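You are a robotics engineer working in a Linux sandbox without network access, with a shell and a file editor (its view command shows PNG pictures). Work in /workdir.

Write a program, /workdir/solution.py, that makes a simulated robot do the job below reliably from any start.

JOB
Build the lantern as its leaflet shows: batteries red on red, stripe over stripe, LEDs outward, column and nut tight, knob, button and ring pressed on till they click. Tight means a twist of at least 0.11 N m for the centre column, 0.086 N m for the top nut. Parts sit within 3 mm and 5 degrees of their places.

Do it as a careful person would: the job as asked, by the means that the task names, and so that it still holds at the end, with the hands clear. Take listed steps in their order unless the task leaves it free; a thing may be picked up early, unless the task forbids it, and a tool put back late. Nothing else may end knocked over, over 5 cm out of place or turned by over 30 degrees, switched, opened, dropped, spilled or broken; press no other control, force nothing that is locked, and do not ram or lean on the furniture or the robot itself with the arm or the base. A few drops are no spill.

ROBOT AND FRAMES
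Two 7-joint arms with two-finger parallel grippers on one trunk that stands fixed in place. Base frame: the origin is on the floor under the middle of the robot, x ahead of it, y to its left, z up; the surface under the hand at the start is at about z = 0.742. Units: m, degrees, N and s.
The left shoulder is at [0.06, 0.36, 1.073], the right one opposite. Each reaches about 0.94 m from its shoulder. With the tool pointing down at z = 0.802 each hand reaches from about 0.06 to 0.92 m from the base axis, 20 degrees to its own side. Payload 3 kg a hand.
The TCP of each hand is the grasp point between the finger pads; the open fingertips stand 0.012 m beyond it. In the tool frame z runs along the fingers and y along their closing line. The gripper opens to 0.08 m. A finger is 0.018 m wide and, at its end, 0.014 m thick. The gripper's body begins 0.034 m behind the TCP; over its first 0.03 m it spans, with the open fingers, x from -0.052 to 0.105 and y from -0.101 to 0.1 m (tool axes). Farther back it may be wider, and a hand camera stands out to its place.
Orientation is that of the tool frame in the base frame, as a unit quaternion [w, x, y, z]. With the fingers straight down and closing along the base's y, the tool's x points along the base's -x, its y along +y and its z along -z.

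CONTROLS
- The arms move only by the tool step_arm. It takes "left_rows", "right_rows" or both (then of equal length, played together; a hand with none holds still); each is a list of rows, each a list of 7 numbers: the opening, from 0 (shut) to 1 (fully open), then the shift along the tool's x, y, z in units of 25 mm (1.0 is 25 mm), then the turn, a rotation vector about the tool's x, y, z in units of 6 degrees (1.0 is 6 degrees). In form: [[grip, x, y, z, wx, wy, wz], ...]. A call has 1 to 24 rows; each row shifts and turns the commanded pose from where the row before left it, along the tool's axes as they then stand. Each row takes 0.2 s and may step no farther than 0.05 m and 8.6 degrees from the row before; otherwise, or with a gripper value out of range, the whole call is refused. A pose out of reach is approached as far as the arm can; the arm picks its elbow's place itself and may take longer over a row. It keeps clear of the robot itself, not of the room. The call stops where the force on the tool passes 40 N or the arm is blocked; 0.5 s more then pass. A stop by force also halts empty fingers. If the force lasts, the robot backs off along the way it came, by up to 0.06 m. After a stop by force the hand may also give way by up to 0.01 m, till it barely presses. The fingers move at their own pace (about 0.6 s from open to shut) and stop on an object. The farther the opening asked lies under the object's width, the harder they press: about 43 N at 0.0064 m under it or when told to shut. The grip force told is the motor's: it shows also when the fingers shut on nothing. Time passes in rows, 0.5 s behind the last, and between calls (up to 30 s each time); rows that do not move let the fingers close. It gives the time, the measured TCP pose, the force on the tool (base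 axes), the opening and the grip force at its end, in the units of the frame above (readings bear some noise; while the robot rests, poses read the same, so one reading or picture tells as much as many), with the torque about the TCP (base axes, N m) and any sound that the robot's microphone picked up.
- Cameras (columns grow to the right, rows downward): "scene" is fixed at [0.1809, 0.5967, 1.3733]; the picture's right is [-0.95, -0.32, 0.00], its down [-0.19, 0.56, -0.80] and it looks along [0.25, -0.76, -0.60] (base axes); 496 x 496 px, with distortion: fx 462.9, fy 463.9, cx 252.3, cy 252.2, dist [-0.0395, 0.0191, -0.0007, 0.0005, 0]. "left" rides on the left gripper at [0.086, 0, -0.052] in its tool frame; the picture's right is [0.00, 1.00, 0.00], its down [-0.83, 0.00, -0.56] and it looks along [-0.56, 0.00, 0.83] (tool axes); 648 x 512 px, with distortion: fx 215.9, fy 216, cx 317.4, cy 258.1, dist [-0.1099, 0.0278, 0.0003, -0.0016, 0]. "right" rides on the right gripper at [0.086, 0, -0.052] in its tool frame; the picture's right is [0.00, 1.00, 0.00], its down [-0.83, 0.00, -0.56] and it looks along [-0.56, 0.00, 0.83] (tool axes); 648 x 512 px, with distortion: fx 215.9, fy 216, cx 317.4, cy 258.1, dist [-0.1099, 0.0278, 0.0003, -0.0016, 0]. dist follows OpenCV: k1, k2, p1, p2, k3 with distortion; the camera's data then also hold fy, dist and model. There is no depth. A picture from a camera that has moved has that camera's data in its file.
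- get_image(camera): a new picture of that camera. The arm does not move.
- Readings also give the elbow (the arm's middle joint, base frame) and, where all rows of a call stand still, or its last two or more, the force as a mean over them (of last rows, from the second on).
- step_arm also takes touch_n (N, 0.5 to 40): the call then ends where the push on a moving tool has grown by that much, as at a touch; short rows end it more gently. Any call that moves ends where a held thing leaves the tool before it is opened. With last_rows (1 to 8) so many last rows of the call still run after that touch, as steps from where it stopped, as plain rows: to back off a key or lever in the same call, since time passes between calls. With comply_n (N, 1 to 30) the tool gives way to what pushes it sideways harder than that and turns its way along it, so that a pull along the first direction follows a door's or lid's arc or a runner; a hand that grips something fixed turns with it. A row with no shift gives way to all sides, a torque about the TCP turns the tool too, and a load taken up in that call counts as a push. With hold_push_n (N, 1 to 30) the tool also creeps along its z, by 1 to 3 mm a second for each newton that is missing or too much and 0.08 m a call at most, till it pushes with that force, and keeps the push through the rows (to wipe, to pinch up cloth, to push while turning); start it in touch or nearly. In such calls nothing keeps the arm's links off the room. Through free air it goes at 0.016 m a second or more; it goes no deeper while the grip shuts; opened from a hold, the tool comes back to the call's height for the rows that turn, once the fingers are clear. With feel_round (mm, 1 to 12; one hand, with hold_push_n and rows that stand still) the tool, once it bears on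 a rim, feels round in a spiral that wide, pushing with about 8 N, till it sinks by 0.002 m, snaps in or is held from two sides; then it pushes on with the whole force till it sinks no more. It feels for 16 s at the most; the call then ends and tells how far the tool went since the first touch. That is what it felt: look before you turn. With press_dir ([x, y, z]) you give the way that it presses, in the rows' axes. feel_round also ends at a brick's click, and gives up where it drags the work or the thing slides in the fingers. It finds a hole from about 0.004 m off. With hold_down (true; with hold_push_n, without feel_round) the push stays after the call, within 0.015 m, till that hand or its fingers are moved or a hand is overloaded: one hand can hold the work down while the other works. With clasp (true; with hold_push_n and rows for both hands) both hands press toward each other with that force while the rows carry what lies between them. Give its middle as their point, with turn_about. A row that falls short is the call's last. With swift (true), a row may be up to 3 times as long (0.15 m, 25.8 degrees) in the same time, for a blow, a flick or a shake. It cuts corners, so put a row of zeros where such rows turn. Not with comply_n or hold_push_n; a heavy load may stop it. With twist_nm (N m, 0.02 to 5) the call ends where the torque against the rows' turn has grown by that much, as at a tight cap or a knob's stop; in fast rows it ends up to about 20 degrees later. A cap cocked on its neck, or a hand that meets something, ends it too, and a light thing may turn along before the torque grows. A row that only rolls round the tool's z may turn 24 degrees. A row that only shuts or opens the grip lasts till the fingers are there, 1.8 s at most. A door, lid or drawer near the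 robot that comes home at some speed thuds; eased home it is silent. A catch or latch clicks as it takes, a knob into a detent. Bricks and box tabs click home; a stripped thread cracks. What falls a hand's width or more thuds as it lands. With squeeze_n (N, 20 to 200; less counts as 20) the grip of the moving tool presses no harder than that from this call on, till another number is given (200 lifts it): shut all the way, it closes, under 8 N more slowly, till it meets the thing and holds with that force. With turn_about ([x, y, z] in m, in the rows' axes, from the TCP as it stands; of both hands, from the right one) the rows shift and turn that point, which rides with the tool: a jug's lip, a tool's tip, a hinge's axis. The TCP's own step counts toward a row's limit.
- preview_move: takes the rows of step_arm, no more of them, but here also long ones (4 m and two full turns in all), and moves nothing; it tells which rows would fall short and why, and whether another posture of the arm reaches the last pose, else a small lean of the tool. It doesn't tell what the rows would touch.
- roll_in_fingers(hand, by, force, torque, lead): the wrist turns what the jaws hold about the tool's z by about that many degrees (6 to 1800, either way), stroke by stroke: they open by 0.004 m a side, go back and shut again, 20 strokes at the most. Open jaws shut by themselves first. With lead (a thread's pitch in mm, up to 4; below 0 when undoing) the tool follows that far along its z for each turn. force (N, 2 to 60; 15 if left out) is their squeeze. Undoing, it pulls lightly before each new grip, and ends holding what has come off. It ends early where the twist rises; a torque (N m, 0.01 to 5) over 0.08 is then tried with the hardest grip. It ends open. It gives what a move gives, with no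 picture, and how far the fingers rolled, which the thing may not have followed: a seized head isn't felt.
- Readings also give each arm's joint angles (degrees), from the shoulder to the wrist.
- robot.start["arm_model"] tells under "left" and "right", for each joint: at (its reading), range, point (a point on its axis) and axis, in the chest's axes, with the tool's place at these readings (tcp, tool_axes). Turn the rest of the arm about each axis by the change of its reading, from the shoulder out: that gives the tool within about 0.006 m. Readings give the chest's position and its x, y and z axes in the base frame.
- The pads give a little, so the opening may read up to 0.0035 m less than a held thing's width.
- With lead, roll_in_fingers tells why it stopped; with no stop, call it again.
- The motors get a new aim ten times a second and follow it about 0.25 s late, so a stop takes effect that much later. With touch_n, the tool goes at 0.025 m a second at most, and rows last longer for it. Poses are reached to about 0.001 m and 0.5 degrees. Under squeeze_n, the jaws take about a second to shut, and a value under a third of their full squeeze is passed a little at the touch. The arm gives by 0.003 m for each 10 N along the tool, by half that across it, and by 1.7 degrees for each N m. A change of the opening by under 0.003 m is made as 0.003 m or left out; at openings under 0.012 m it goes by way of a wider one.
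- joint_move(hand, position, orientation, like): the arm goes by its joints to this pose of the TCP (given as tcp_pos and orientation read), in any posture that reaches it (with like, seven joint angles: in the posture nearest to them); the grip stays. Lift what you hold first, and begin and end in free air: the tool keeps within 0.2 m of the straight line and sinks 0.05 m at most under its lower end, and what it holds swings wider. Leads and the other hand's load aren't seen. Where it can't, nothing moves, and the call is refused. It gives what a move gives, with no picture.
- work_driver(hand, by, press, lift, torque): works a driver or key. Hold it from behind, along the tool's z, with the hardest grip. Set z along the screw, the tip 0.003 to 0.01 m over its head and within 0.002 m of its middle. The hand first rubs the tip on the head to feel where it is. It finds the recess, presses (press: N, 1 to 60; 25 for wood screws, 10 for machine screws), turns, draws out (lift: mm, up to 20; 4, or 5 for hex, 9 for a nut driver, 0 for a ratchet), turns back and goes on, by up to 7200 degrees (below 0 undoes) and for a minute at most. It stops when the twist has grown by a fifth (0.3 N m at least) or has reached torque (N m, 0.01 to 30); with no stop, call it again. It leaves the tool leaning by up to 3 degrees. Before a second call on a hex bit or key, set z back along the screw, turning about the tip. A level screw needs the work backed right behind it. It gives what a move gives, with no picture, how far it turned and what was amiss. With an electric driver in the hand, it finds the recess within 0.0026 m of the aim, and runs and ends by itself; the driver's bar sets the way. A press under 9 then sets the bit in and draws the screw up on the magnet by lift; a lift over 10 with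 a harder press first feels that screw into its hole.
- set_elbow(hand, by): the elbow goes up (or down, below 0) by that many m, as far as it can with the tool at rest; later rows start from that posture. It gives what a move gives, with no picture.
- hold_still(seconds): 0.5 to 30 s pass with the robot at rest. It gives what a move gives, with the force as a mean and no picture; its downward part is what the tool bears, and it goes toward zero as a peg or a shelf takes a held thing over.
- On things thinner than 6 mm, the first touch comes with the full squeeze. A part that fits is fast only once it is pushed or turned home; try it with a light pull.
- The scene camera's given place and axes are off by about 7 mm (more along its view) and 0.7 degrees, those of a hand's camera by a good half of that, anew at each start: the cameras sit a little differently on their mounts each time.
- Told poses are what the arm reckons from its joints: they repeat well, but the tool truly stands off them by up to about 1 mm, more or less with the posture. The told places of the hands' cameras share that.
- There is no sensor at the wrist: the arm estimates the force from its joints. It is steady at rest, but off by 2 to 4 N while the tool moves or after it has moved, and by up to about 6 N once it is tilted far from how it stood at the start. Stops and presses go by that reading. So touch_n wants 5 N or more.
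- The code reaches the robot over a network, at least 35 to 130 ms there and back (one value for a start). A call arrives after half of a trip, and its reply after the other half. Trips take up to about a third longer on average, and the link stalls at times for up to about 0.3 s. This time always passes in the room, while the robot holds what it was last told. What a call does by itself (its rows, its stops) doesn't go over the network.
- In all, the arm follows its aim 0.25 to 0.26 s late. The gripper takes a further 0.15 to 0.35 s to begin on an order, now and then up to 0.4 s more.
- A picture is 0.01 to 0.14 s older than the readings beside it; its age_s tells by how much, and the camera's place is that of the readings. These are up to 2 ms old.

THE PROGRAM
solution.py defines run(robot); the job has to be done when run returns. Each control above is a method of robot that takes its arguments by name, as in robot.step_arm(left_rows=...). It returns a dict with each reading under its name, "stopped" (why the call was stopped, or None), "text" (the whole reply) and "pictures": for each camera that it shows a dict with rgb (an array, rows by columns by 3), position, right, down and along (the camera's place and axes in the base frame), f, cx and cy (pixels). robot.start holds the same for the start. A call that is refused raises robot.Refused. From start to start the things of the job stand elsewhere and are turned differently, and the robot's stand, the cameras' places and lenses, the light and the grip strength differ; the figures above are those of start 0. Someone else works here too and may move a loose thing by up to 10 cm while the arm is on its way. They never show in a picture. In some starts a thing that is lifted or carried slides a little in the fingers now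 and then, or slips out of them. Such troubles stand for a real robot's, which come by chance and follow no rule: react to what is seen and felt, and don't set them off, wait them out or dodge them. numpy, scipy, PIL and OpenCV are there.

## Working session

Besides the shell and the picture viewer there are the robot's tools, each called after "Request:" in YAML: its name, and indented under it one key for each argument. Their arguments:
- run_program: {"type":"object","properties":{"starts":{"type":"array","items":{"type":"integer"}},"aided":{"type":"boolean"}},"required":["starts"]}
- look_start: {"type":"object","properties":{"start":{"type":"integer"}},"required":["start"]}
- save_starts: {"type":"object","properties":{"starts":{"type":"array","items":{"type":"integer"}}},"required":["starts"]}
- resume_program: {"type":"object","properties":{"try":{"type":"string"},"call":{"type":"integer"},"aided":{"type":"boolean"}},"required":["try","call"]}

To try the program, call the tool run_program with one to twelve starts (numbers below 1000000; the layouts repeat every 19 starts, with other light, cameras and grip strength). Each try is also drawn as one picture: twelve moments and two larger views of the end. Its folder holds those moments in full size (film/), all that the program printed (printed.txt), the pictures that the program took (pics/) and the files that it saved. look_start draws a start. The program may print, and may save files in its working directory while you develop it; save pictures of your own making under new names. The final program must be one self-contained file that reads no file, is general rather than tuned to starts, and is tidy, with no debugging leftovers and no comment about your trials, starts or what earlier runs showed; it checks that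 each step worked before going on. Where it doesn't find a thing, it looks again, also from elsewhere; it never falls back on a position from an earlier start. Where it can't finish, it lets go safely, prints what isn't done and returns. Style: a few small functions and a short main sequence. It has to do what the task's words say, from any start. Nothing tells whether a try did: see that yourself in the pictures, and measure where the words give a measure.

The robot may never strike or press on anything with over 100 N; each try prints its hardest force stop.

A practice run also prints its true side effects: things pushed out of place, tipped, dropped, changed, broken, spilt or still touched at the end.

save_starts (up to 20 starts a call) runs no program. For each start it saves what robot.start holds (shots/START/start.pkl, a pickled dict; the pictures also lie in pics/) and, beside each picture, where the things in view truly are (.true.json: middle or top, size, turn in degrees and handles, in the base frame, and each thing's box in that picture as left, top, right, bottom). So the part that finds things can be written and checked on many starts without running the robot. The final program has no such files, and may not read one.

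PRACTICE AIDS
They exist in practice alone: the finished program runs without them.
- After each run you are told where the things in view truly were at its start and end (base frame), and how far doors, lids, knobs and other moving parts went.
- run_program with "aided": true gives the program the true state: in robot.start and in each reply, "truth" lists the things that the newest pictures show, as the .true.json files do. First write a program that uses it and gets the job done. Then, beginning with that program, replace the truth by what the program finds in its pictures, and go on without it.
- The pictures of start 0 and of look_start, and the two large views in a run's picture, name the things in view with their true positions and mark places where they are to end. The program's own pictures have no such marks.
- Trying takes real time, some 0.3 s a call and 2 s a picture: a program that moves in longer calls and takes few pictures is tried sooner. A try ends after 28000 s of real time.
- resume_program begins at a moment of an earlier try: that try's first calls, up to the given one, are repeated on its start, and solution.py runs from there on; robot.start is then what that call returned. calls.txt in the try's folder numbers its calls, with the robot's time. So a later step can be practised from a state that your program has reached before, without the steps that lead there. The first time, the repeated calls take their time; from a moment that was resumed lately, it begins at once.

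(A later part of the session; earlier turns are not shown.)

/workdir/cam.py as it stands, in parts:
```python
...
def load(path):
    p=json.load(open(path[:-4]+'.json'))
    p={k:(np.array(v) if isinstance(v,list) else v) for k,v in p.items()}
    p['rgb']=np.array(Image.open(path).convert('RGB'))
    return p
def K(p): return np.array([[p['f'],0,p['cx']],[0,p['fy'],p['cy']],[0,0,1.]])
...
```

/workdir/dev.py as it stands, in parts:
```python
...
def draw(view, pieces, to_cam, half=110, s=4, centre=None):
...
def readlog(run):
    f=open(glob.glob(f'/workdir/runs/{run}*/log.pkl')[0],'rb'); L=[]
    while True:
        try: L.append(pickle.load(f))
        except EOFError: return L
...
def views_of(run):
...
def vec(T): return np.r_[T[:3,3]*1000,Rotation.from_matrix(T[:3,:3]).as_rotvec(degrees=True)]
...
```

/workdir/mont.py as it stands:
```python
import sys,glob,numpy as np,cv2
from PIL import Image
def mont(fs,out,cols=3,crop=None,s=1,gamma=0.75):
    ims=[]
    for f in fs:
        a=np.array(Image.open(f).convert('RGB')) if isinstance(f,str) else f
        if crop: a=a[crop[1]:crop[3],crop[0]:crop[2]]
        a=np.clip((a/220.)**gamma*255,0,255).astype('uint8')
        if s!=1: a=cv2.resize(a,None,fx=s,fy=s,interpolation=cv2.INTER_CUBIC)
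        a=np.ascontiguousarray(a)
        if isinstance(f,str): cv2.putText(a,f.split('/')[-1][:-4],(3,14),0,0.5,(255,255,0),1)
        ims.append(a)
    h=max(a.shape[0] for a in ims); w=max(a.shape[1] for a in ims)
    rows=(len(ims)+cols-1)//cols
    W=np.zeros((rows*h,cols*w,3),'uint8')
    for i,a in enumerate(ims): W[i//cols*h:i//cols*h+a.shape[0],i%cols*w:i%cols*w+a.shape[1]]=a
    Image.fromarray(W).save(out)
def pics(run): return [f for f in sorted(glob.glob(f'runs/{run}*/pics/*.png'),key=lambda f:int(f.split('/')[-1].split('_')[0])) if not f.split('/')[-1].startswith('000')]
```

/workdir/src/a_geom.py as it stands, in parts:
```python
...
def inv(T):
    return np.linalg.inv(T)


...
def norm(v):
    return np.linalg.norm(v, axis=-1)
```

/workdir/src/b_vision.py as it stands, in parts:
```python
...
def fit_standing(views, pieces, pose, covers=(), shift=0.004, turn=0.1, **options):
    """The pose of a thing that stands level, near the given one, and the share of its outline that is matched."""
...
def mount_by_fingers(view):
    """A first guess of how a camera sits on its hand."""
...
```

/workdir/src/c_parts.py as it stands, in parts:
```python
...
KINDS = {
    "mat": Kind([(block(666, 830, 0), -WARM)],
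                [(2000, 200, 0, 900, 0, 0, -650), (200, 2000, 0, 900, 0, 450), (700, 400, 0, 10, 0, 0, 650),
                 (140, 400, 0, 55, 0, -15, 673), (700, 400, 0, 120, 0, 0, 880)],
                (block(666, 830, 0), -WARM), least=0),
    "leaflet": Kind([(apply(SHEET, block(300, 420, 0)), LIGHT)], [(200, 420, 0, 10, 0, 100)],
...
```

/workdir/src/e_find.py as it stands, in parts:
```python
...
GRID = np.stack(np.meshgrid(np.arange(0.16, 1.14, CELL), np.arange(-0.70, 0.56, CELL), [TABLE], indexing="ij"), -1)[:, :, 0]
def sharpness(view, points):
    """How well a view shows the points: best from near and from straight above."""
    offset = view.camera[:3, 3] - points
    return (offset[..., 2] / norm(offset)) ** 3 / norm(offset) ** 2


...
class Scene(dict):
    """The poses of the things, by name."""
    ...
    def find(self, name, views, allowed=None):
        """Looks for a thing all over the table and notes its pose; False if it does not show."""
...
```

Request:
run_program:
  starts: [38,40,45,41]
  aided: true

```text
start 38: the program ran to its end; ended at 686 s after 295 calls; force stops 0; side effects: none; picture: runs/022_start38/film.png
truly, at the start (base frame, m): lantern base middle [0.55, -0.152, 0.752], turned 22.0 degrees; battery middle [0.348, -0.056, 0.759], turned -165.0 degrees; battery middle [0.427, -0.167, 0.759], turned -133.0 degrees; lantern deck middle [0.337, 0.119, 0.768], turned 37.0 degrees; led board middle [0.591, 0.168, 0.783], turned -90.0 degrees; led board middle [0.589, 0.126, 0.783], turned -90.0 degrees; led board middle [0.589, 0.084, 0.783], turned -90.0 degrees; led board middle [0.589, 0.042, 0.783], turned -90.0 degrees; guard rod middle [0.615, -0.31, 0.794], turned -90.0 degrees; guard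 rod middle [0.615, -0.352, 0.794], turned -90.0 degrees; guard rod middle [0.615, -0.394, 0.794], turned -90.0 degrees; guard rod middle [0.615, -0.436, 0.794], turned -90.0 degrees; board retainer middle [0.349, -0.345, 0.749], turned 29.0 degrees; clear globe middle [0.532, -0.536, 0.788], turned 29.0 degrees; lantern hood middle [0.501, -0.361, 0.756], turned -159.0 degrees; dimmer knob middle [0.49, 0.056, 0.749], turned -153.0 degrees
truly, at the end (base frame, m): lantern base middle [0.553, -0.154, 0.752], turned 15.0 degrees; lantern deck middle [0.553, -0.154, 0.778], turned 15.0 degrees; led board middle [0.541, -0.158, 0.827], turned -75.0 degrees; led board middle [0.557, -0.167, 0.827], turned 15.0 degrees; led board middle [0.566, -0.151, 0.827], turned 105.0 degrees; led board middle [0.55, -0.139, 0.827], turned -165.0 degrees; guard rod middle [0.615, -0.31, 0.794], turned -90.0 degrees; guard rod middle [0.615, -0.352, 0.794], turned -90.0 degrees; guard rod middle [0.615, -0.394, 0.794], turned -90.0 degrees; guard rod middle [0.615, -0.436, 0.794], turned -90.0 degrees; board retainer middle [0.349, -0.345, 0.749], turned 29.0 degrees; clear globe middle [0.532, -0.536, 0.788], turned 29.0 degrees; lantern hood middle [0.501, -0.361, 0.756], turned -159.0 degrees; dimmer knob middle [0.564, -0.193, 0.795], turned 147.0 degrees; switch button middle [0.543, -0.116, 0.795], turned 55.0 degrees; centre column middle [0.553, -0.154, 0.837], turned -72.0 degrees
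36.73 -45.92  97.88  30.26  58.56 -17.94]
arm cannot follow [ 361.13 -231.82  962.14  -94.02 -153.47    0.01] [101.88  35.33 -46.5   97.29  28.95  60.13 -17.2 ]
arm cannot follow [ 361.13 -231.82  978.98  -94.02 -153.47    0.01] [102.13  34.01 -47.03  96.55  27.71  61.76 -16.47]
arm cannot follow [ 361.13 -231.82  995.82  -94.02 -153.47    0.01] [102.29  32.76 -47.45  95.68  26.49  63.45 -15.75]
arm cannot follow [ 361.13 -231.82 1012.66  -94.02 -153.47    0.01] [102.35  31.57 -47.77  94.65  25.3   65.2  -15.04]
arm cannot follow [ 361.13 -231.82 1029.51  -94.02 -153.47    0.01] [102.32  30.47 -47.99  93.47  24.18  67.01 -14.35]
arm cannot follow [ 361.13 -231.82 1046.35  -94.02 -153.47    0.01] [102.19  29.46 -48.11  92.13  23.13  68.89 -13.69]
arm cannot follow [ 361.13 -231.82 1063.19  -94.02 -153.47    0.01] [101.97  28.55 -48.15  90.63  22.16  70.84 -13.07]
arm cannot follow [ 361.73 -225.56 1080.53  -93.13 -154.      0.01] [102.48  26.78 -48.86  90.45  20.88  72.36 -12.06]
arm cannot follow [ 361.73 -225.56 1097.2   -93.13 -154.      0.01] [102.05  26.09 -48.71  88.64  20.08  74.42 -11.52]
arm cannot follow [ 361.73 -225.56 1113.87  -93.13 -154.      0.01] [101.53  25.54 -48.49  86.65  19.41  76.57 -11.03]
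arm cannot follow [ 361.73 -225.56 1131.    -93.13 -154.      0.01] [100.72  25.06 -47.99  84.41  18.73  78.84 -10.52]
arm cannot follow [ 361.73 -225.56 1151.    -93.13 -154.      0.01] [ 98.76  24.34 -46.07  81.54  17.48  81.47  -9.65]
arm cannot follow [ 361.73 -225.56 1171.    -93.13 -154.      0.01] [ 96.74  23.96 -44.23  78.32  16.56  84.28  -8.93]
arm cannot follow [ 361.73 -225.56 1191.    -93.13 -154.      0.01] [ 94.66  23.96 -42.48  74.69  15.95  87.29  -8.36]
FAILED at call 294
Traceback (most recent call last):
  File "solution.py", line 1113, in put
    leave(bench, bring(bench, name, places, snug))
                 ~~~~~^^^^^^^^^^^^^^^^^^^^^^^^^^^
  File "solution.py", line 1062, in bring
    take(bench, name, way)
    ~~~~^^^^^^^^^^^^^^^^^^
  File "solution.py", line 936, in take
    bench.travel(pointing(hover[:3, 3], yaw_of(bench.scene[name])) if rack_of(name) == "board rack" else hover)
    ~~~~~~~~~~~~^^^^^^^^^^^^^^^^^^^^^^^^^^^^^^^^^^^^^^^^^^^^^^^^^^^^^^^^^^^^^^^^^^^^^^^^^^^^^^^^^^^^^^^^^^^^^^^
  File "solution.py", line 803, in travel
    raise Trouble("there is no clear way for the arm")
<run_path>.Trouble: there is no clear way for the arm
#294 pos [419.3 369.7 386.2] F [-0.7 -0.7  2. ] T [-0.11, -0.16, -0.12] w 0.0129 0.1

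start 40: the program ran to its end; ended at 115 s after 64 calls; force stops 0; side effects: none; picture: runs/022_start40/film.png
truly, at the start (base frame, m): lantern base middle [0.542, 0.048, 0.752], turned -174.0 degrees; battery middle [0.373, 0.167, 0.759], turned 58.0 degrees; battery middle [0.657, 0.281, 0.759], turned -91.0 degrees; lantern deck middle [0.475, 0.336, 0.768], turned 22.0 degrees; led board middle [0.591, 0.368, 0.783], turned -90.0 degrees; led board middle [0.589, 0.326, 0.783], turned -90.0 degrees; led board middle [0.589, 0.284, 0.783], turned -90.0 degrees; led board middle [0.589, 0.242, 0.783], turned -90.0 degrees; guard rod middle [0.615, -0.11, 0.794], turned -90.0 degrees; guard rod middle [0.615, -0.152, 0.794], turned -90.0 degrees; guard rod middle [0.615, -0.194, 0.794], turned -90.0 degrees; guard rod middle [0.615, -0.236, 0.794], turned -90.0 degrees; board retainer middle [0.568, 0.185, 0.749], turned -175.0 degrees; clear globe middle [0.385, -0.036, 0.788], turned -101.0 degrees; lantern hood middle [0.391, -0.298, 0.756], turned 105.0 degrees; dimmer knob middle [0.688, 0.35, 0.749], turned 12.0 degrees
truly, at the end (base frame, m): lantern base middle [0.542, 0.048, 0.752], turned -174.0 degrees; battery middle [0.54, 0.067, 0.764], turned -175.0 degrees; battery middle [0.544, 0.028, 0.764], turned -174.0 degrees; lantern deck middle [0.475, 0.336, 0.768], turned 22.0 degrees; led board middle [0.591, 0.368, 0.783], turned -90.0 degrees; led board middle [0.589, 0.326, 0.783], turned -90.0 degrees; led board middle [0.589, 0.284, 0.783], turned -90.0 degrees; led board middle [0.589, 0.242, 0.783], turned -90.0 degrees; guard rod middle [0.615, -0.11, 0.794], turned -90.0 degrees; guard rod middle [0.615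, -0.152, 0.794], turned -90.0 degrees; guard rod middle [0.615, -0.194, 0.794], turned -90.0 degrees; guard rod middle [0.615, -0.236, 0.794], turned -90.0 degrees; board retainer middle [0.568, 0.185, 0.749], turned -175.0 degrees; clear globe middle [0.385, -0.036, 0.788], turned -101.0 degrees; lantern hood middle [0.391, -0.298, 0.756], turned 105.0 degrees; dimmer knob middle [0.688, 0.35, 0.749], turned 12.0 degrees
85   7.72  39.47 153.24 -13.62  21.32 124.61]
arm cannot follow [ 474.27  335.91  842.   -148.81  101.28    0.  ] [-39.68   7.8   40.2  153.25 -14.06  21.34 124.91]
arm cannot follow [ 474.27  335.91  842.   -148.81  101.28    0.  ] [-40.29   7.88  40.77 153.22 -14.3   21.38 125.09]
arm cannot follow [ 474.27  335.91  842.   -148.81  101.28    0.  ] [-40.97   7.96  41.36 153.23 -14.67  21.39 125.35]
arm cannot follow [ 474.27  335.91  842.   -148.81  101.28    0.  ] [-41.5    8.04  41.86 153.2  -14.89  21.44 125.51]
arm cannot follow [ 474.27  335.91  842.   -148.81  101.28    0.  ] [-42.07   8.1   42.36 153.21 -15.22  21.45 125.74]
arm cannot follow [ 474.27  335.91  842.   -148.81  101.28    0.  ] [-42.54   8.17  42.8  153.18 -15.41  21.49 125.89]
arm cannot follow [ 474.27  335.91  842.   -148.81  101.28    0.  ] [-43.01   8.23  43.21 153.19 -15.7   21.5  126.09]
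arm cannot follow [ 474.27  335.91  842.   -148.81  101.28    0.  ] [-43.41   8.29  43.58 153.16 -15.87  21.53 126.21]
arm cannot follow [ 474.27  335.91  842.   -148.81  101.28    0.  ] [-43.74   8.35  43.89 153.15 -16.01  21.56 126.32]
arm cannot follow [ 474.27  335.91  842.   -148.81  101.28    0.  ] [-44.29   8.42  44.37 153.15 -16.33  21.58 126.54]
arm cannot follow [ 474.27  335.91  842.   -148.81  101.28    0.  ] [-44.77   8.5   44.81 153.12 -16.56  21.62 126.71]
arm cannot follow [ 474.27  335.91  842.   -148.81  101.28    0.  ] [-45.15   8.55  45.14 153.13 -16.81  21.63 126.88]
arm cannot follow [ 474.27  335.91  842.   -148.81  101.28    0.  ] [-45.31   8.57  45.26 153.13 -16.94  21.63 126.97]
arm cannot follow [ 474.27  335.91  842.   -148.81  101.28    0.  ] [-45.31   8.58  45.28 153.12 -16.9   21.64 126.95]
FAILED at call 63
Traceback (most recent call last):
  File "solution.py", line 1113, in put
    leave(bench, bring(bench, name, places, snug))
                 ~~~~~^^^^^^^^^^^^^^^^^^^^^^^^^^^
  File "solution.py", line 1062, in bring
    take(bench, name, way)
    ~~~~^^^^^^^^^^^^^^^^^^
  File "solution.py", line 936, in take
    bench.travel(pointing(hover[:3, 3], yaw_of(bench.scene[name])) if rack_of(name) == "board rack" else hover)
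    ~~~~~~~~~~~~^^^^^^^^^^^^^^^^^^^^^^^^^^^^^^^^^^^^^^^^^^^^^^^^^^^^^^^^^^^^^^^^^^^^^^^^^^^^^^^^^^^^^^^^^^^^^^^
  File "solution.py", line 803, in travel
    raise Trouble("there is no clear way for the arm")
<run_path>.Trouble: there is no clear way for the arm
#63 pos [419.9 368.7 388.6] F [-0.6  0.1 -0.7] T [0.22, 0.12, -0.09] w 0.0797 0.1

start 45: the program ran to its end; ended at 41 s after 17 calls; force stops 0; side effects: none; picture: runs/022_start45/film.png
truly, at the start (base frame, m): lantern base middle [0.482, -0.254, 0.752], turned 3.0 degrees; battery middle [0.624, -0.018, 0.759], turned -82.0 degrees; battery middle [0.703, 0.173, 0.759], turned -28.0 degrees; lantern deck middle [0.489, -0.002, 0.768], turned -63.0 degrees; led board middle [0.591, 0.168, 0.783], turned -90.0 degrees; led board middle [0.589, 0.126, 0.783], turned -90.0 degrees; led board middle [0.589, 0.084, 0.783], turned -90.0 degrees; led board middle [0.589, 0.042, 0.783], turned -90.0 degrees; guard rod middle [0.615, -0.31, 0.794], turned -90.0 degrees; guard rod middle [0.615, -0.352, 0.794], turned -90.0 degrees; guard rod middle [0.615, -0.394, 0.794], turned -90.0 degrees; guard rod middle [0.615, -0.436, 0.794], turned -90.0 degrees; board retainer middle [0.364, -0.51, 0.749], turned -101.0 degrees; clear globe middle [0.717, -0.551, 0.788], turned 79.0 degrees; lantern hood middle [0.5, -0.482, 0.756], turned 111.0 degrees; dimmer knob middle [0.345, 0.119, 0.749], turned 142.0 degrees
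truly, at the end (base frame, m): lantern base middle [0.482, -0.254, 0.752], turned 3.0 degrees; battery middle [0.624, -0.018, 0.759], turned -82.0 degrees; battery middle [0.703, 0.173, 0.759], turned -28.0 degrees; lantern deck middle [0.489, -0.002, 0.768], turned -63.0 degrees; led board middle [0.591, 0.168, 0.783], turned -90.0 degrees; led board middle [0.589, 0.126, 0.783], turned -90.0 degrees; led board middle [0.589, 0.084, 0.783], turned -90.0 degrees; led board middle [0.589, 0.042, 0.783], turned -90.0 degrees; guard rod middle [0.615, -0.31, 0.794], turned -90.0 degrees; guard rod middle [0.615, -0.352, 0.794], turned -90.0 degrees; guard rod middle [0.615, -0.394, 0.794], turned -90.0 degrees; guard rod middle [0.615, -0.436, 0.794], turned -90.0 degrees; board retainer middle [0.364, -0.51, 0.749], turned -101.0 degrees; clear globe middle [0.717, -0.551, 0.788], turned 79.0 degrees; lantern hood middle [0.5, -0.482, 0.756], turned 111.0 degrees; dimmer knob middle [0.345, 0.119, 0.749], turned 142.0 degrees
118.05 -135.86   -0.02] [ 49.46  32.21   9.03  91.4   -5.74  56.86 -21.7 ]
arm cannot follow [ 436.99 -219.3   967.64 -118.05 -135.86   -0.02] [ 49.41  30.94   9.15  90.55  -5.49  58.97 -21.86]
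arm cannot follow [ 436.99 -219.3   986.46 -118.05 -135.86   -0.02] [ 49.36  29.79   9.27  89.51  -5.25  61.14 -22.01]
arm cannot follow [ 436.99 -219.3  1005.29 -118.05 -135.86   -0.02] [ 49.33  28.77   9.38  88.28  -5.04  63.38 -22.14]
arm cannot follow [ 436.92 -217.   1024.53 -117.67 -136.19   -0.02] [ 49.22  27.47   9.42  87.43  -4.77  65.51 -22.08]
arm cannot follow [ 436.92 -217.   1043.28 -117.67 -136.19   -0.02] [ 49.19  26.72   9.53  85.81  -4.62  67.87 -22.18]
arm cannot follow [ 436.92 -217.   1062.03 -117.67 -136.19   -0.02] [ 49.18  26.12   9.64  83.97  -4.5   70.31 -22.27]
arm cannot follow [ 436.92 -217.   1080.77 -117.67 -136.19   -0.02] [ 49.18  25.67   9.76  81.91  -4.42  72.81 -22.35]
arm cannot follow [ 436.92 -217.   1099.52 -117.67 -136.19   -0.02] [ 49.19  25.39   9.88  79.59  -4.37  75.4  -22.41]
arm cannot follow [ 436.92 -217.   1118.27 -117.67 -136.19   -0.02] [ 49.22  25.3   10.01  77.    -4.36  78.09 -22.45]
arm cannot follow [ 436.92 -217.   1137.5  -117.67 -136.19   -0.02] [ 49.17  25.43  10.31  74.02  -4.47  80.96 -22.45]
arm cannot follow [ 436.92 -217.   1157.5  -117.67 -136.19   -0.02] [ 48.98  25.84  10.87  70.5   -4.75  84.1  -22.38]
arm cannot follow [ 436.92 -217.   1177.5  -117.67 -136.19   -0.02] [ 48.87  26.57  11.43  66.47  -5.1   87.44 -22.3 ]
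arm cannot follow [ 436.92 -217.   1197.5  -117.67 -136.19   -0.02] [ 48.89  27.71  11.98  61.76  -5.55  91.05 -22.21]
FAILED at call 16
Traceback (most recent call last):
  File "solution.py", line 1106, in make_room
    if abs(y) < 0.16 and np.hypot(x - 0.06, abs(y) + 0.36) < 0.745 or not shift(bench, name):
                                                                          ~~~~~^^^^^^^^^^^^^
  File "solution.py", line 998, in shift
    take(bench, name, way)
    ~~~~^^^^^^^^^^^^^^^^^^
  File "solution.py", line 936, in take
    bench.travel(pointing(hover[:3, 3], yaw_of(bench.scene[name])) if rack_of(name) == "board rack" else hover)
    ~~~~~~~~~~~~^^^^^^^^^^^^^^^^^^^^^^^^^^^^^^^^^^^^^^^^^^^^^^^^^^^^^^^^^^^^^^^^^^^^^^^^^^^^^^^^^^^^^^^^^^^^^^^
  File "solution.py", line 803, in travel
    raise Trouble("there is no clear way for the arm")
<run_path>.Trouble: there is no clear way for the arm
#16 pos [420.  370.2 387.9] F [-1.3 -1.9 -0.6] T [0.1, -0.12, 0.24] w 0.0801 0.0

start 41: the program crashed; ended at 26 s after 16 calls; force stops 0; side effects: none; picture: runs/022_start41/film.png
truly, at the start (base frame, m): lantern base middle [0.537, -0.002, 0.752], turned -94.0 degrees; battery middle [0.6, 0.294, 0.759], turned -109.0 degrees; battery middle [0.394, 0.366, 0.759], turned -92.0 degrees; lantern deck middle [0.403, 0.192, 0.768], turned 103.0 degrees; led board middle [0.541, 0.368, 0.783], turned -90.0 degrees; led board middle [0.539, 0.326, 0.783], turned -90.0 degrees; led board middle [0.539, 0.284, 0.783], turned -90.0 degrees; led board middle [0.539, 0.242, 0.783], turned -90.0 degrees; guard rod middle [0.565, -0.11, 0.794], turned -90.0 degrees; guard rod middle [0.565, -0.152, 0.794], turned -90.0 degrees; guard rod middle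 [0.565, -0.194, 0.794], turned -90.0 degrees; guard rod middle [0.565, -0.236, 0.794], turned -90.0 degrees; board retainer middle [0.455, -0.24, 0.749], turned -167.0 degrees; clear globe middle [0.478, -0.136, 0.788], turned 70.0 degrees; lantern hood middle [0.306, -0.376, 0.756], turned 146.0 degrees; dimmer knob middle [0.293, -0.139, 0.749], turned 123.0 degrees
truly, at the end (base frame, m): lantern base middle [0.537, -0.002, 0.752], turned -94.0 degrees; battery middle [0.6, 0.294, 0.759], turned -109.0 degrees; battery middle [0.394, 0.366, 0.759], turned -92.0 degrees; lantern deck middle [0.403, 0.192, 0.768], turned 103.0 degrees; led board middle [0.541, 0.368, 0.783], turned -90.0 degrees; led board middle [0.539, 0.326, 0.783], turned -90.0 degrees; led board middle [0.539, 0.284, 0.783], turned -90.0 degrees; led board middle [0.539, 0.242, 0.783], turned -90.0 degrees; guard rod middle [0.565, -0.11, 0.794], turned -90.0 degrees; guard rod middle [0.565, -0.152, 0.794], turned -90.0 degrees; guard rod middle [0.565, -0.194, 0.794], turned -90.0 degrees; guard rod middle [0.565, -0.236, 0.794], turned -90.0 degrees; board retainer middle [0.455, -0.24, 0.749], turned -167.0 degrees; clear globe middle [0.478, -0.136, 0.788], turned 70.0 degrees; lantern hood middle [0.306, -0.376, 0.756], turned 146.0 degrees; dimmer knob middle [0.293, -0.139, 0.749], turned 123.0 degrees
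search [(np.float64(0.6), array([584.,  19.])), (np.float64(0.26), array([619.,  18.])), (np.float64(0.29), array([ 584., -130.]))]
find mat 0.6 [584.47  18.89   0.03]
search [(np.float64(0.19), array([ 539., -178.])), (np.float64(0.16), array([ 539., -137.])), (np.float64(0.14), array([ 536., -197.]))]
find leaflet 0.19 [ 538.63 -177.78    0.15]
search [(np.float64(0.77), array([403., 191.])), (np.float64(0.16), array([ 308., -378.])), (np.float64(0.04), array([ 316., -362.]))]
find deck 0.77 [403.11 191.36 102.63]
search [(np.float64(0.59), array([ 302., -377.])), (np.float64(0.26), array([538.,  -5.])), (np.float64(0.1), array([569., 275.]))]
find hood 0.59 [ 301.89 -376.6    -0.57]
search [(np.float64(0.62), array([536.,  -2.])), (np.float64(0.1), array([ 293., -481.])), (np.float64(0.09), array([297., 404.]))]
find base 0.62 [535.68  -2.3  -94.16]
search [(np.float64(0.5), array([539., 332.])), (np.float64(0.49), array([539., 353.])), (np.float64(0.45), array([540., 259.]))]
find rod rack 0.5 [539.32 332.4    0.13]
search [(np.float64(0.15), array([269., 380.])), (np.float64(0.2), array([ 271., -450.])), (np.float64(0.15), array([ 270., -211.]))]
find board rack 0.2 [ 270.91 -450.06    0.26]
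Traceback (most recent call last):
  File "solution.py", line 1343, in run
    B, first = begin(robot)
               ~~~~~^^^^^^^
  File "solution.py", line 1330, in begin
    B = Bench(robot); B.survey(); save_state(B, 0); return B, 0
                      ~~~~~~~~^^
  File "solution.py", line 716, in survey
    self.scene.map_table(views)
    ~~~~~~~~~~~~~~~~~~~~^^^^^^^
  File "solution.py", line 651, in map_table
    self[f"board {k + 1}"] = self["board rack"] @ frame((0, BOARD_SLOTS[k] * MM, 0.006))
                             ~~~~^^^^^^^^^^^^^^
KeyError: 'board rack'
```

```bash
cd /workdir && grep -v "arm cannot\|^search\|^find" runs/022_start38/printed.txt | cut -c1-170 | head -150; python3 - <<'EOF'
from dev import *
mont(pics('022_start41')[:6],'tmp/a.png',3,s=0.75)
EOF
```

```text
== state survey call 16 t 16 cpu 13
   truth [('ern base', [550, -152], 22.0, 0, 0)] mine [ 550.4  -151.75   22.26]
== state base call 17 t 16 cpu 13
plan battery 1 1.31
see battery 1 [ 0.01 -0.3   1.37] 0.76
gripped battery 1 left 65.1 [ 427.7  -166.9   771.5   167.97  -64.38    0.36] [  60.5   42.2   -5.5  104.4    6.6   33.4 -170.9]
load battery 1 [-0.92  1.11] [-2.76  0.92] 0.7
LOST battery 1 [ 457.2  -158.7   827.1   179.73   -3.77    0.  ]
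lost: the battery 1 slipped out of the fingers
plan battery 1 1.32
straighten [ -5.5 -14.8  29.  134.7  13.2  73.1  16.5]
straighten [ 29.9 -40.3 -25.7 143.2 -16.8  75.   14.2]
see battery 1 [-1.29 -1.05 -0.28] 0.79
gripped battery 1 left 64.6 [ 446.8  -160.7   771.5   178.24  -24.28   -0.18] [  66.4   44.   -13.6  102.2   16.5   35.7 -152.4]
load battery 1 [-0.48  1.45] [-2.56  0.48] 0.8
load battery 1 [-0.62  1.42] [-2.    0.67] 0.64
lantern base [-0.85 -0.24  0.  ] 0.89
lower battery 1 [0. 0.] True high 0.1 [-0.24 -0.15] [-0.6 -0.6  2. ] [ 74.6  55.8 -34.8  89.2  39.5  47.8 -43.6]
   truth [('ern base', [550, -153], 22.0, 0, 0), ('battery', [348, -56], -165.0, 0, 0), ('battery', [542, -135], 22.0, 0, 5)] mine [ 549.71 -152.29   22.26]
== state battery 1 call 55 t 112 cpu 14
plan battery 2 1.06
straighten [ 75.9  50.5 -36.7  91.   36.3  51.  -42.2]
see battery 2 [-0.45 -0.32  0.93] 0.85
gripped battery 2 right 64.9 [ 348.9   -55.8   771.8   143.21 -108.85   -0.18] [ 29.3  20.5  12.4 149.5 -22.3  11.4 -42.6]
load battery 2 [-0.24  1.04] [-2.66  0.09] 0.77
load battery 2 [-0.73  1.04] [-0.82  0.52] 0.64
lantern base [-0.07 -0.26  0.08] 0.96
lower battery 2 [0. 0.] True high 0.4 [0.01 0.4 ] [-1.5  0.   0.1] [ 27.2  29.   -5.4 129.4   7.1  21.5  83.7]
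   truth [('ern base', [550, -152], 22.0, 0, 0), ('battery', [557, -170], 22.0, 0, 5), ('battery', [542, -135], 22.0, 0, 5)] mine [ 549.75 -152.56   22.34]
== state battery 2 call 74 t 148 cpu 14
plan deck 1.18
see deck [0.34 0.26 0.08] 0.89
gripped deck right 50.6 [336.5  119.   791.8  160.56 -81.36  -0.18] [ 30.3  33.   27.4 124.1 -30.5  29.3 -45.3]
load deck [ 0.59 -0.29] [-0.04 -0.02] 0.76
straighten [ 26.4  26.4  32.4 125.7 -25.1  34.  -49.1]
load deck [ 0.63 -0.31] [-0.04 -0.05] 0.79
lantern base [ 0.2   0.08 -0.32] 0.84
lower deck [0. 0.] True high 0.1 [0.16 0.57] [-0.5 -1.9  1.3] [  0.1  27.3  20.8 129.4 -21.3  26.4 -73.7]
   truth [('ern base', [550, -152], 22.0, 0, 0), ('ern deck', [550, -153], 22.0, 0, 10)] mine [ 549.91 -152.41   22.03]
== state deck call 98 t 188 cpu 15
plan button 1.35
straighten [ -3.2  20.3  25.1 130.8 -16.1  31.8 -77.3]
straighten [ 54.8 -53.4 -42.6 142.2 -33.2  83.7  30.6]
see button [-0.97 -0.72 -0.3 ] 1.0
gripped button left 13.1 [ 345.   -154.3   758.8    89.81  155.86    0.  ] [ 89.6  42.1 -27.1 114.7  35.8  31.4 -22.5]
load button [ 0.53 -1.05] [-0.58  0.04] 0.98
straighten [ 93.5  36.1 -32.  117.1  32.3  35.6 -20.3]
load button [ 0.57 -1.07] [-0.66  0.04] 0.95
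lantern deck [-0.46  0.13  0.14] 0.79
lower button [0. 0.] True high -0.4 [ 0.37 -0.27] [ 0.  -0.2  2.5] [ 72.2  47.7 -30.9  96.3  32.4  45.1 -41.7]
press button True [0.56 0.01 1.3 ] 
  pressed 15 [-4.8  3.6 14.9] [ 0.96 -0.09  0.9 ] 
  pressed 22 [-2.6  4.7 20. ] [ 1.06 -0.09  0.  ] snap
   truth [('ern base', [550, -153], 22.0, 0, 0), ('h button', [535, -116], 62.0, 0, 46)] mine [ 549.43 -152.45   22.17]
== state button call 129 t 241 cpu 15
plan knob 1.38
straighten [ 72.9  43.2 -32.   97.4  29.4  47.8 -40.2]
see knob [ 0.38  0.77 -0.46] 1.0
gripped knob left 15.9 [ 489.8    56.8   759.    -24.09 -178.15   -0.36] [ 76.3  39.7 -36.2 126.   49.2  29.9 -13.8]
load knob [ 1.96 -2.25] [-1.49  0.  ] 0.95
straighten [ 80.9  32.9 -42.4 128.9  42.1  33.   -9.1]
load knob [ 2.01 -2.28] [-1.35 -0.01] 0.97
lantern deck [ 0.34 -0.61 -0.13] 0.97
lower knob [0. 0.] True high -0.3 [0.   0.37] [-1.9 -0.6  3.2] [ 66.8  59.3 -28.   72.3  29.   55.1 -33.7]
press knob True [ 0.31 -0.94  1.5 ] 
  pressed 15 [-3.5  1.2 15.2] [ 0.71 -1.24  1.1 ] 
  pressed 22 [-4.9  4.3 22.2] [ 0.91 -1.74 -0.1 ] snap
   truth [('ern base', [551, -154], 22.0, 0, 0), ('mer knob', [566, -190], 155.0, 0, 46)] mine [ 549.98 -152.89   22.04]
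== state knob call 158 t 288 cpu 15
plan board 1 1.38
straighten [ 66.1  55.  -26.7  73.6  26.   57.2 -32.6]
see board 1 [1.24 0.95 0.04] 0.91
gripped board 1 left 1.6 [ 590.7   168.5   812.2  -126.86 -127.22    0.36] [ 49.1  31.3 -27.9 122.4  27.2  32.6 -88.6]
load board 1 [ 0.1 -0.1] [-0.06 -0.92] 0.68
straighten [ 53.2  25.3 -33.1 123.4  22.8  37.5 -85.6]
load board 1 [1.17 0.61] [ 2.25 -1.12] 0.8
lantern deck [-0.13 -0.06  0.01] 0.93
lower board 1 [0. 0.] True high -0.2 [ 0.18 -0.11] [-1.  -0.7  1.3] [ 69.   45.9 -27.   87.9  24.9  52.6 -34.2]
   truth [('ern base', [551, -154], 22.0, 0, 0), ('ed board', [536, -159], -68.0, 0, 50), ('ed board', [589, 126], -90.0, 2, 6), ('ed board', [589, 84], -90.0, 2, 6), ('e
== state board 1 call 178 t 320 cpu 16
plan board 2 1.38
straighten [ 69.5  41.4 -28.   87.6  22.3  57.  -32.8]
see board 2 [1.41 0.42 0.01] 0.84
gripped board 2 left 0.9 [589.8  126.4  812.7  127.65 126.75  -0.18] [ 49.   32.1 -24.4 119.6  24.   33.  -82.9]
load board 2 [ 0.22 -0.  ] [ 0.1  -1.69] 0.47
straighten [ 52.6  26.3 -28.9 120.5  20.6  37.8 -80.6]
load board 2 [1.06 0.77] [2.43 0.53] 0.39
lantern deck [-0.21 -0.63 -0.03] 0.8
lower board 2 [0. 0.] False high -0.4 [ 0.1 -0.5] [-2.3  1.5  5.5] [ 74.1  52.7 -36.7  81.2  34.   57.4  51.5]
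lower board 2 [-1.2  0. ] True high 9.5 [0.02 0.25] [-0.5  0.9  1.9] [ 74.   51.6 -36.7  81.2  33.4  58.5  51.7]
lower board 2 [1.2 0. ] True high -0.3 [ 0.19 -0.44] [-1.4 -0.1  2.9] [ 73.4  52.3 -35.9  81.3  33.6  57.   51.5]
   truth [('ern base', [551, -154], 22.0, 0, 0), ('ed board', [537, -160], -68.0, 0, 50), ('ed board', [557, -168], 22.0, 0, 50), ('ed board', [589, 84], -90.0, 2, 6), ('
== state board 2 call 210 t 374 cpu 16
plan board 3 1.34
straighten [ 74.1  47.9 -37.3  81.3  31.   61.   52.7]
see board 3 [ 1.64 -0.25  0.1 ] 0.86
gripped board 3 right 1.6 [ 590.5    83.3   812.    126.78 -127.13   -0.36] [  1.8  58.9  48.5  88.7 -50.1  56.6 -24. ]
load board 3 [0.02 0.03] [ 0.06 -0.55] 0.16
straighten [  0.2  54.2  51.2  89.9 -46.8  59.9 -25.2]
load board 3 [-0.43 -0.69] [-0.6   1.12] 0.9
lantern deck [ 0.61 -0.1   0.06] 0.83
lower board 3 [0. 0.] True high -0.1 [0.09 0.65] [-1.8 -0.4  2.7] [-12.2  23.7  34.  127.6 -23.3  34.  107.1]
   truth [('ern base', [551, -154], 22.0, 0, 0), ('ed board', [537, -160], -68.0, 0, 50), ('ed board', [557, -168], 22.0, 0, 50), ('ed board', [565, -148], 112.0, 0, 50),
== state board 3 call 231 t 415 cpu 16
plan board 4 1.43
straighten [-15.2  16.9  37.9 127.9 -16.1  39.2 102.2]
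see board 4 [1.79 0.02 0.11] 0.85
gripped board 4 right 1.6 [ 590.4    42.1   812.3   127.3  -126.94    0.18] [ -5.2  56.7  50.7  95.9 -52.7  54.6 -24. ]
load board 4 [-0.29 -0.16] [-0.69  0.47] 0.24
straighten [ -7.9  52.8  55.   96.8 -50.1  58.6 -25.1]
load board 4 [ 0.6  -0.04] [1.85 0.18] 0.29
lantern deck [ 0.08 -0.49 -0.03] 0.8
lower board 4 [0. 0.] True high 8.4 [-0.04 -0.16] [-0.5  0.6  0. ] [-29.8  28.5  53.  128.6 -36.7  39.8  27.1]
lower board 4 [-1.2  0. ] True high 0.2 [0.26 0.3 ] [ 0.3 -2.3 -0.1] [-28.4  29.1  51.4 128.7 -37.7  38.7  28.3]
   truth [('ern base', [551, -154], 22.0, 0, 0), ('ed board', [537, -160], -68.0, 0, 50), ('ed board', [557, -168], 22.0, 0, 50), ('ed board', [565, -148], 112.0, 0, 50),
== state board 4 call 259 t 460 cpu 17
plan column 1.46
straighten [-34.4  22.9  58.8 128.8 -28.9  43.3  22.5]
see column [ 0.07 -1.    0.14] 0.94
gripped column right 7.4 [ 615.9  -483.    907.9    22.86  178.54    0.  ] [-59.3  24.4  48.  121.9 -26.1  44.3  19.9]
load column [ 1.77 -0.03] [0.17 0.08] 0.61
straighten [-62.4  18.4  51.8 120.9 -19.2  49.1  15.4]
load column [ 2.37 -2.5 ] [0.13 0.16] 0.73
lantern deck [ 0.67 -0.4   0.09] 0.82
lower column [0. 0.] True high -0.2 [-0.28  1.09] [-0.7 -0.5  0.7] [-37.2  21.8  60.2 129.3 -28.   42.9  19.8]
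roll column [ 551.4  -153.6   912.1   -79.77  160.08    0.89] [ -2.2  11.6  24.7 131.2  -6.9  37.3 -25.6] 690.0 None
roll column [ 551.   -154.5   910.    -87.27  156.12    0.72] [  2.3  11.5  20.2 131.4  -5.6  36.9 -31.9] 355.0 None
roll column [ 551.7  -155.4   910.1   -98.46  149.03    1.07] [  3.9  11.3  18.4 131.5  -4.3  36.7 -41.6] 398.0 the twist at the wrist rose to the torque asked for
home? column 0.8
tighten column 12.6 True 10.4 [ 552.4  -154.9   890.9   -19.41  178.61    0.  ] stopped in row 7 (right hand): the torque grew by the amount asked; the commanded pose is 
tighten column 13.6 True 16.0 [ 553.5  -153.7   891.      5.38  179.23    0.18] stopped in row 10 (right hand): the torque grew by the amount asked; the commanded pose is
turn [-1.24 -0.28  0.    0.    0.   -7.45] 0.85
   truth [('ern base', [553, -154], 15.0, 0, 0), ('e column', [553, -154], -72.0, 0, 7)] mine [ 552.46 -154.43   14.69]
== state column call 293 t 682 cpu 17
plan retainer 1.39
straighten [ 58.6 -55.4 -45.1 141.5 -35.6  85.3  32.6]
FAILED at call 294
Traceback (most recent call last):
  File "solution.py", line 1113, in put
    leave(bench, bring(bench, name, places, snug))
                 ~~~~~^^^^^^^^^^^^^^^^^^^^^^^^^^^
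  File "solution.py", line 1062, in bring
    take(bench, name, way)
    ~~~~^^^^^^^^^^^^^^^^^^
  File "solution.py", line 936, in take
    bench.travel(pointing(hover[:3, 3], yaw_of(bench.scene[name])) if rack_of(name) == "board rack" else hover)
    ~~~~~~~~~~~~^^^^^^^^^^^^^^^^^^^^^^^^^^^^^^^^^^^^^^^^^^^^^^^^^^^^^^^^^^^^^^^^^^^^^^^^^^^^^^^^^^^^^^^^^^^^^^^
  File "solution.py", line 803, in travel
    raise Trouble("there is no clear way for the arm")
<run_path>.Trouble: there is no clear way for the arm
```

View /workdir/tmp/a.png

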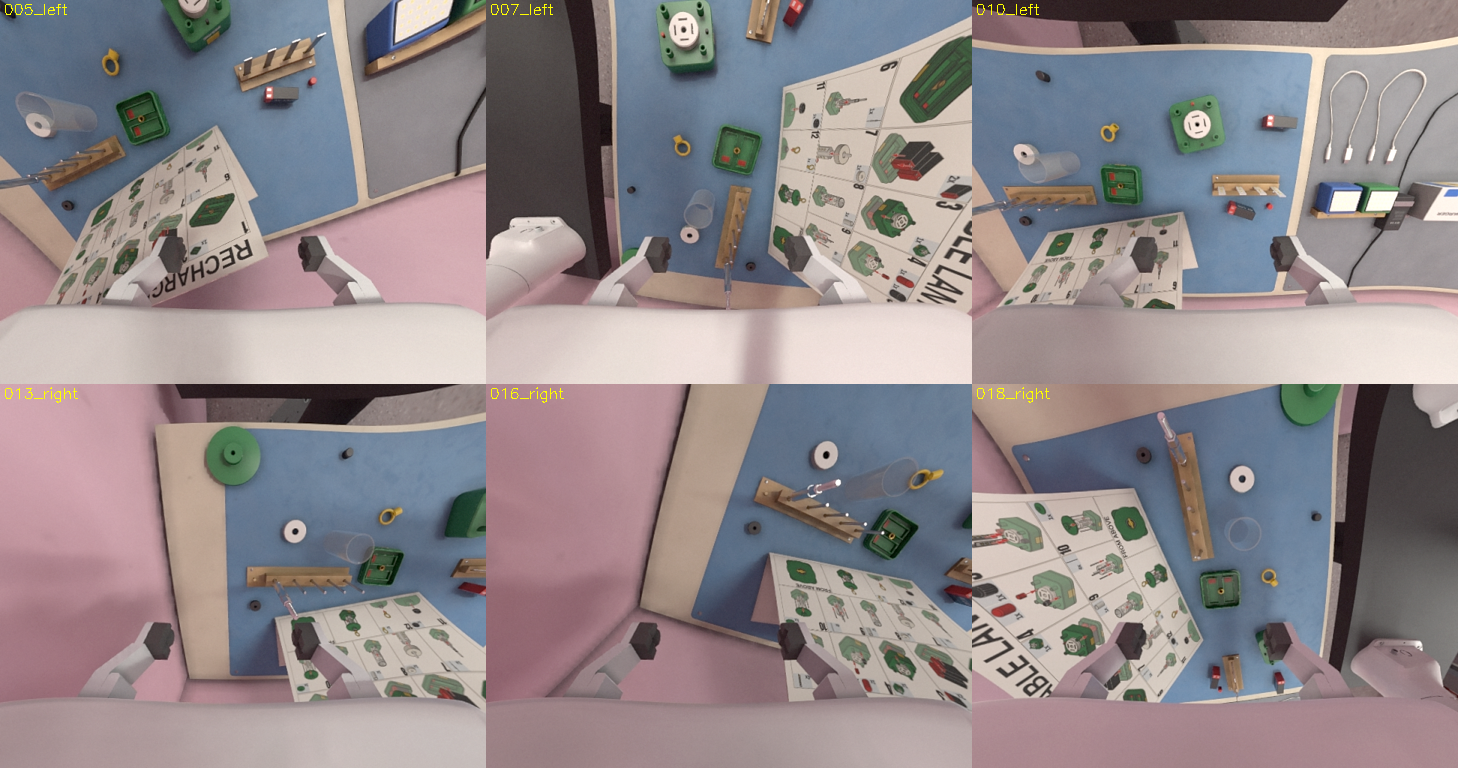

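```bash
cd /workdir && cat detect_test.py; OMP_NUM_THREADS=1 python3 - <<'EOF'
from dev import *
for f in sorted(glob.glob('tmp/det_*.pkl')):
    S,M=pickle.load(open(f,'rb'))
    print(int(f.split('start')[1][:-4])%19, *[vec(S[n])[[0,1,5]].round() for n in ('mat','leaflet','rod rack','board rack')])
L=readlog('022_start38'); print(L[0][2]['arm_model']['left']['range'])
EOF
```

```text
from dev import *
import dev
RUNS=sorted(d.split('/')[-1] for g in (sys.argv[1:] or ['009_','010_']) for d in glob.glob(f'runs/{g}*'))
NAMES={'base':'lantern base','deck':'lantern deck','hood':'lantern hood','battery':'battery','retainer':'board retainer','globe':'clear globe','knob':'dimmer knob','rod':'guard rod','board':'led board'}
def one(r):
    L,V=views_of(r); V=V[:6]; t0=time.time(); tr=L[0][2]['truth']; sc={}
    dev.log=lambda *a:sc.__setitem__(a[1],'%.2f/%.2f'%(a[2],(a[3]+[0])[0]))
    for W in (V[:3],V[3:]):
        m=mount_by_fingers(W[0])
        for v in W: v.mount=m
    S=Scene(); S.map_table([V[:3],V[3:]])
    line=r[9:]+' %.0fs'%(time.time()-t0)
    for n in list(sc)+['rod 2','board 2']:
        k=n.rstrip(' 1234'); line+='|%s %s'%(k[:3],sc.get(n,''))
        if n not in S: line+=' MISSING'; continue
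        p=S[n]
        if k in NAMES:
            t=min([t for t in tr if t['name']==NAMES[k]],key=lambda t:norm(p[:2,3]-t['centre'][:2]))
            line+=' e%.0f'%(norm(p[:2,3]-t['centre'][:2])*1000)
            if k in ('base','deck','battery') and abs(wrap(yaw_of(p)-t['yaw']))>1.5: line+=' y%.0f'%wrap(yaw_of(p)-t['yaw'])
    print(line,flush=True)
    pickle.dump((dict(S),[v.mount for v in V]),open(f'tmp/det_{r}.pkl','wb'))
from multiprocessing import Pool
cv2.setNumThreads(1)
with Pool(2) as P: P.map(one,RUNS,1)
0 [ 634. -180.    0.] [ 666. -158.   -1.] [ 615. -414.   -0.] [590. 106.   0.]
1 [733. -29.  -0.] [838. -98.   2.] [ 716. -264.   -0.] [688. 256.   0.]
2 [635.  18.  -0.] [730.  18.  -6.] [ 616. -215.   -0.] [591. 304.  -0.]
3 [587.  19.  -0.] [643. -61.  10.] [ 565. -215.   -0.] [541. 304.  -0.]
4 [ 635. -133.   -0.] [718. -81.   6.] [ 615. -366.   -0.] [590. 155.  -0.]
5 [682. -29.   0.] [ 761. -106.   -3.] [ 665. -263.    0.] [639. 254.  -0.]
6 [583.  17.  -0.] [704. -15.   0.] [ 565. -215.   -0.] [540. 304.  -0.]
7 [ 635. -180.    0.] [ 747. -122.    2.] [ 615. -415.    0.] [589. 103.  -0.]
8 [ 579. -182.   -1.] [ 682. -193.   -3.] [ 565. -415.   -0.] [539. 106.  -0.]
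9 [683. -37.   0.] [790. -11.  -2.] [ 665. -265.   -0.] [640. 255.   0.]
11 [634.  18.   0.] [721.  73. -10.] [ 615. -215.    0.] [590. 304.  -0.]
16 [ 733. -127.    0.] [ 846. -210.    0.] [ 715. -364.    0.] [690. 155.  -0.]
[[-164.0, 164.0], [-99.0, 99.0], [-164.0, 164.0], [6.0, 174.0], [-164.0, 164.0], [-33.0, 179.0], [-209.0, 119.0]]
```

```bash
cd /workdir && OMP_NUM_THREADS=1 python3 - <<'EOF'
from dev import *
import dev
dev.log=lambda *a: print(*a)
L,V=views_of('022_start41'); V=V[:6]
for W in (V[:3],V[3:]):
    m=mount_by_fingers(W[0])
    for v in W: v.mount=m
S=Scene(); S.find('mat',V,True)
S.find('leaflet',V,(norm(GRID-S['mat'][:3,3])<0.22)&(GRID[...,0]>S['mat'][0,3]))
P=S['leaflet']; K=KINDS['leaflet']
for v in V: print(fit_standing([v],K.looks,P)[1], end=' ')
print([np.round(sharpness(v,P[:3,3]),1) for v in V])
mont([draw(v,K.looks,inv(v.camera)@P,half=324,s=0.75,centre=(324,256))[48:-48] for v in V],'tmp/a.png',3,gamma=1)
EOF
```

```text
search [(np.float64(0.6), array([584.,  19.])), (np.float64(0.26), array([619.,  18.])), (np.float64(0.29), array([ 584., -130.]))]
find mat 0.6 [584.47  18.89   0.03]
search [(np.float64(0.38), array([646., -58.])), (np.float64(0.16), array([ 654., -104.])), (np.float64(0.27), array([645., -53.]))]
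find leaflet 0.38 [646.17 -58.44  10.13]
0.5434589428813369 0.7844827586206896 0.6178861788617886 0.8383838383838383 0.9029126213592233 0.8017454349633418 [np.float64(3.0), np.float64(4.5), np.float64(1.5), np.float64(1.3), np.float64(1.7), np.float64(4.7)]
```

View /workdir/tmp/a.png

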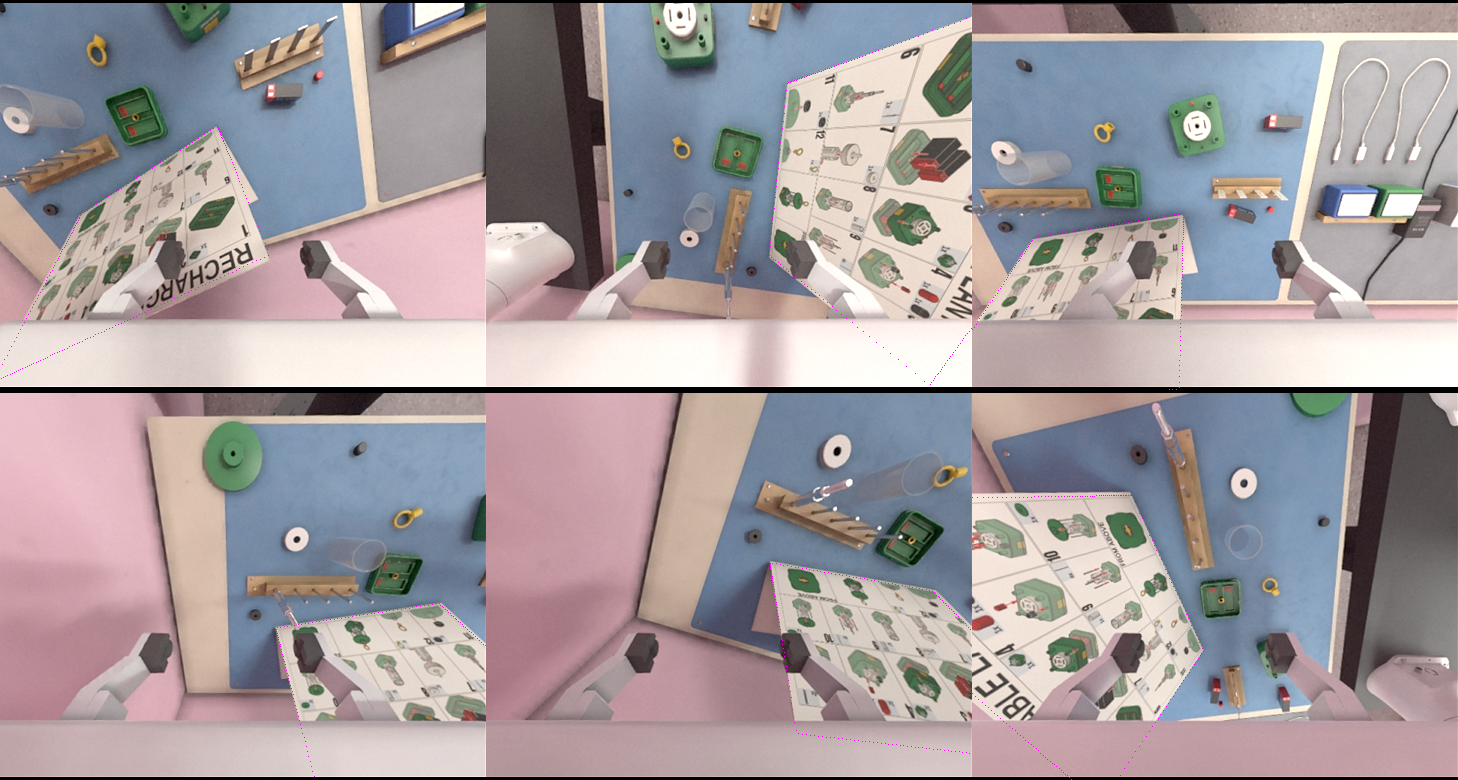

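```bash
cd /workdir && python3 - <<'EOF'
from dev import *
L=readlog('022_start38')
for i in range(20,36):
    n,kw,r=L[i]
    if n=='get_image': print(i,'img',[(t['centre'],t['yaw'],t['tilt']) for t in r['truth'] if t['name']=='battery']); continue
    s='left' if 'left_rows' in kw else 'right'
    print(i,s,len(kw[s+'_rows']),r['t'],np.array(r[s+'_tcp_pos'])*1000,r[s+'_gripper_width'],r[s+'_grasp_force'],r['stopped'],r.get('heard'))
EOF
```

```text
20 img [([0.348, -0.056, 0.759], -165.0, 0), ([0.427, -0.167, 0.759], -133.0, 0)]
21 left 4 48.6 [ 428.4 -166.7  796.9] 0.08 0.0 None None
22 left 9 51.0 [ 428.2 -166.2  776.4] 0.08 0.1 None None
23 left 3 52.3 [ 428.3 -167.1  772.4] 0.08 0.1 None None
24 left 3 53.5 [ 428.3 -167.2  771.5] 0.08 0.1 None None
25 left 3 54.7 [ 427.5 -166.3  772.4] 0.08 0.1 None None
26 left 3 55.9 [ 427.7 -166.4  771.4] 0.08 0.0 None None
27 left 1 57.6 [ 427.7 -166.9  771.5] 0.0651 34.2 None None
28 img [([0.348, -0.056, 0.759], -165.0, 0), ([0.427, -0.167, 0.759], -133.0, 0)]
29 left 8 59.9 [ 427.2 -166.6  821. ] 0.0651 34.1 None None
30 left 24 61.9 [ 457.2 -158.7  827.1] 0.0062 0.0 stopped in row 7 (left hand): the held thing left the tool; the commanded pose is now the measured one None
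31 left 24 67.3 [ 423.1  323.9 1112.6] 0.0 24.8 None None
32 left 5 69.0 [ 419.3  369.5 1130.5] 0.0 25.2 None None
33 right 12 72.0 [ 427.9 -166.9 1044.7] 0.08 0.1 None None
34 img [([0.348, -0.056, 0.759], -165.0, 0), ([0.447, -0.161, 0.759], -106.0, 0)]
35 right 12 75.7 [ 420.6 -371.  1129.9] 0.08 0.0 None None
```

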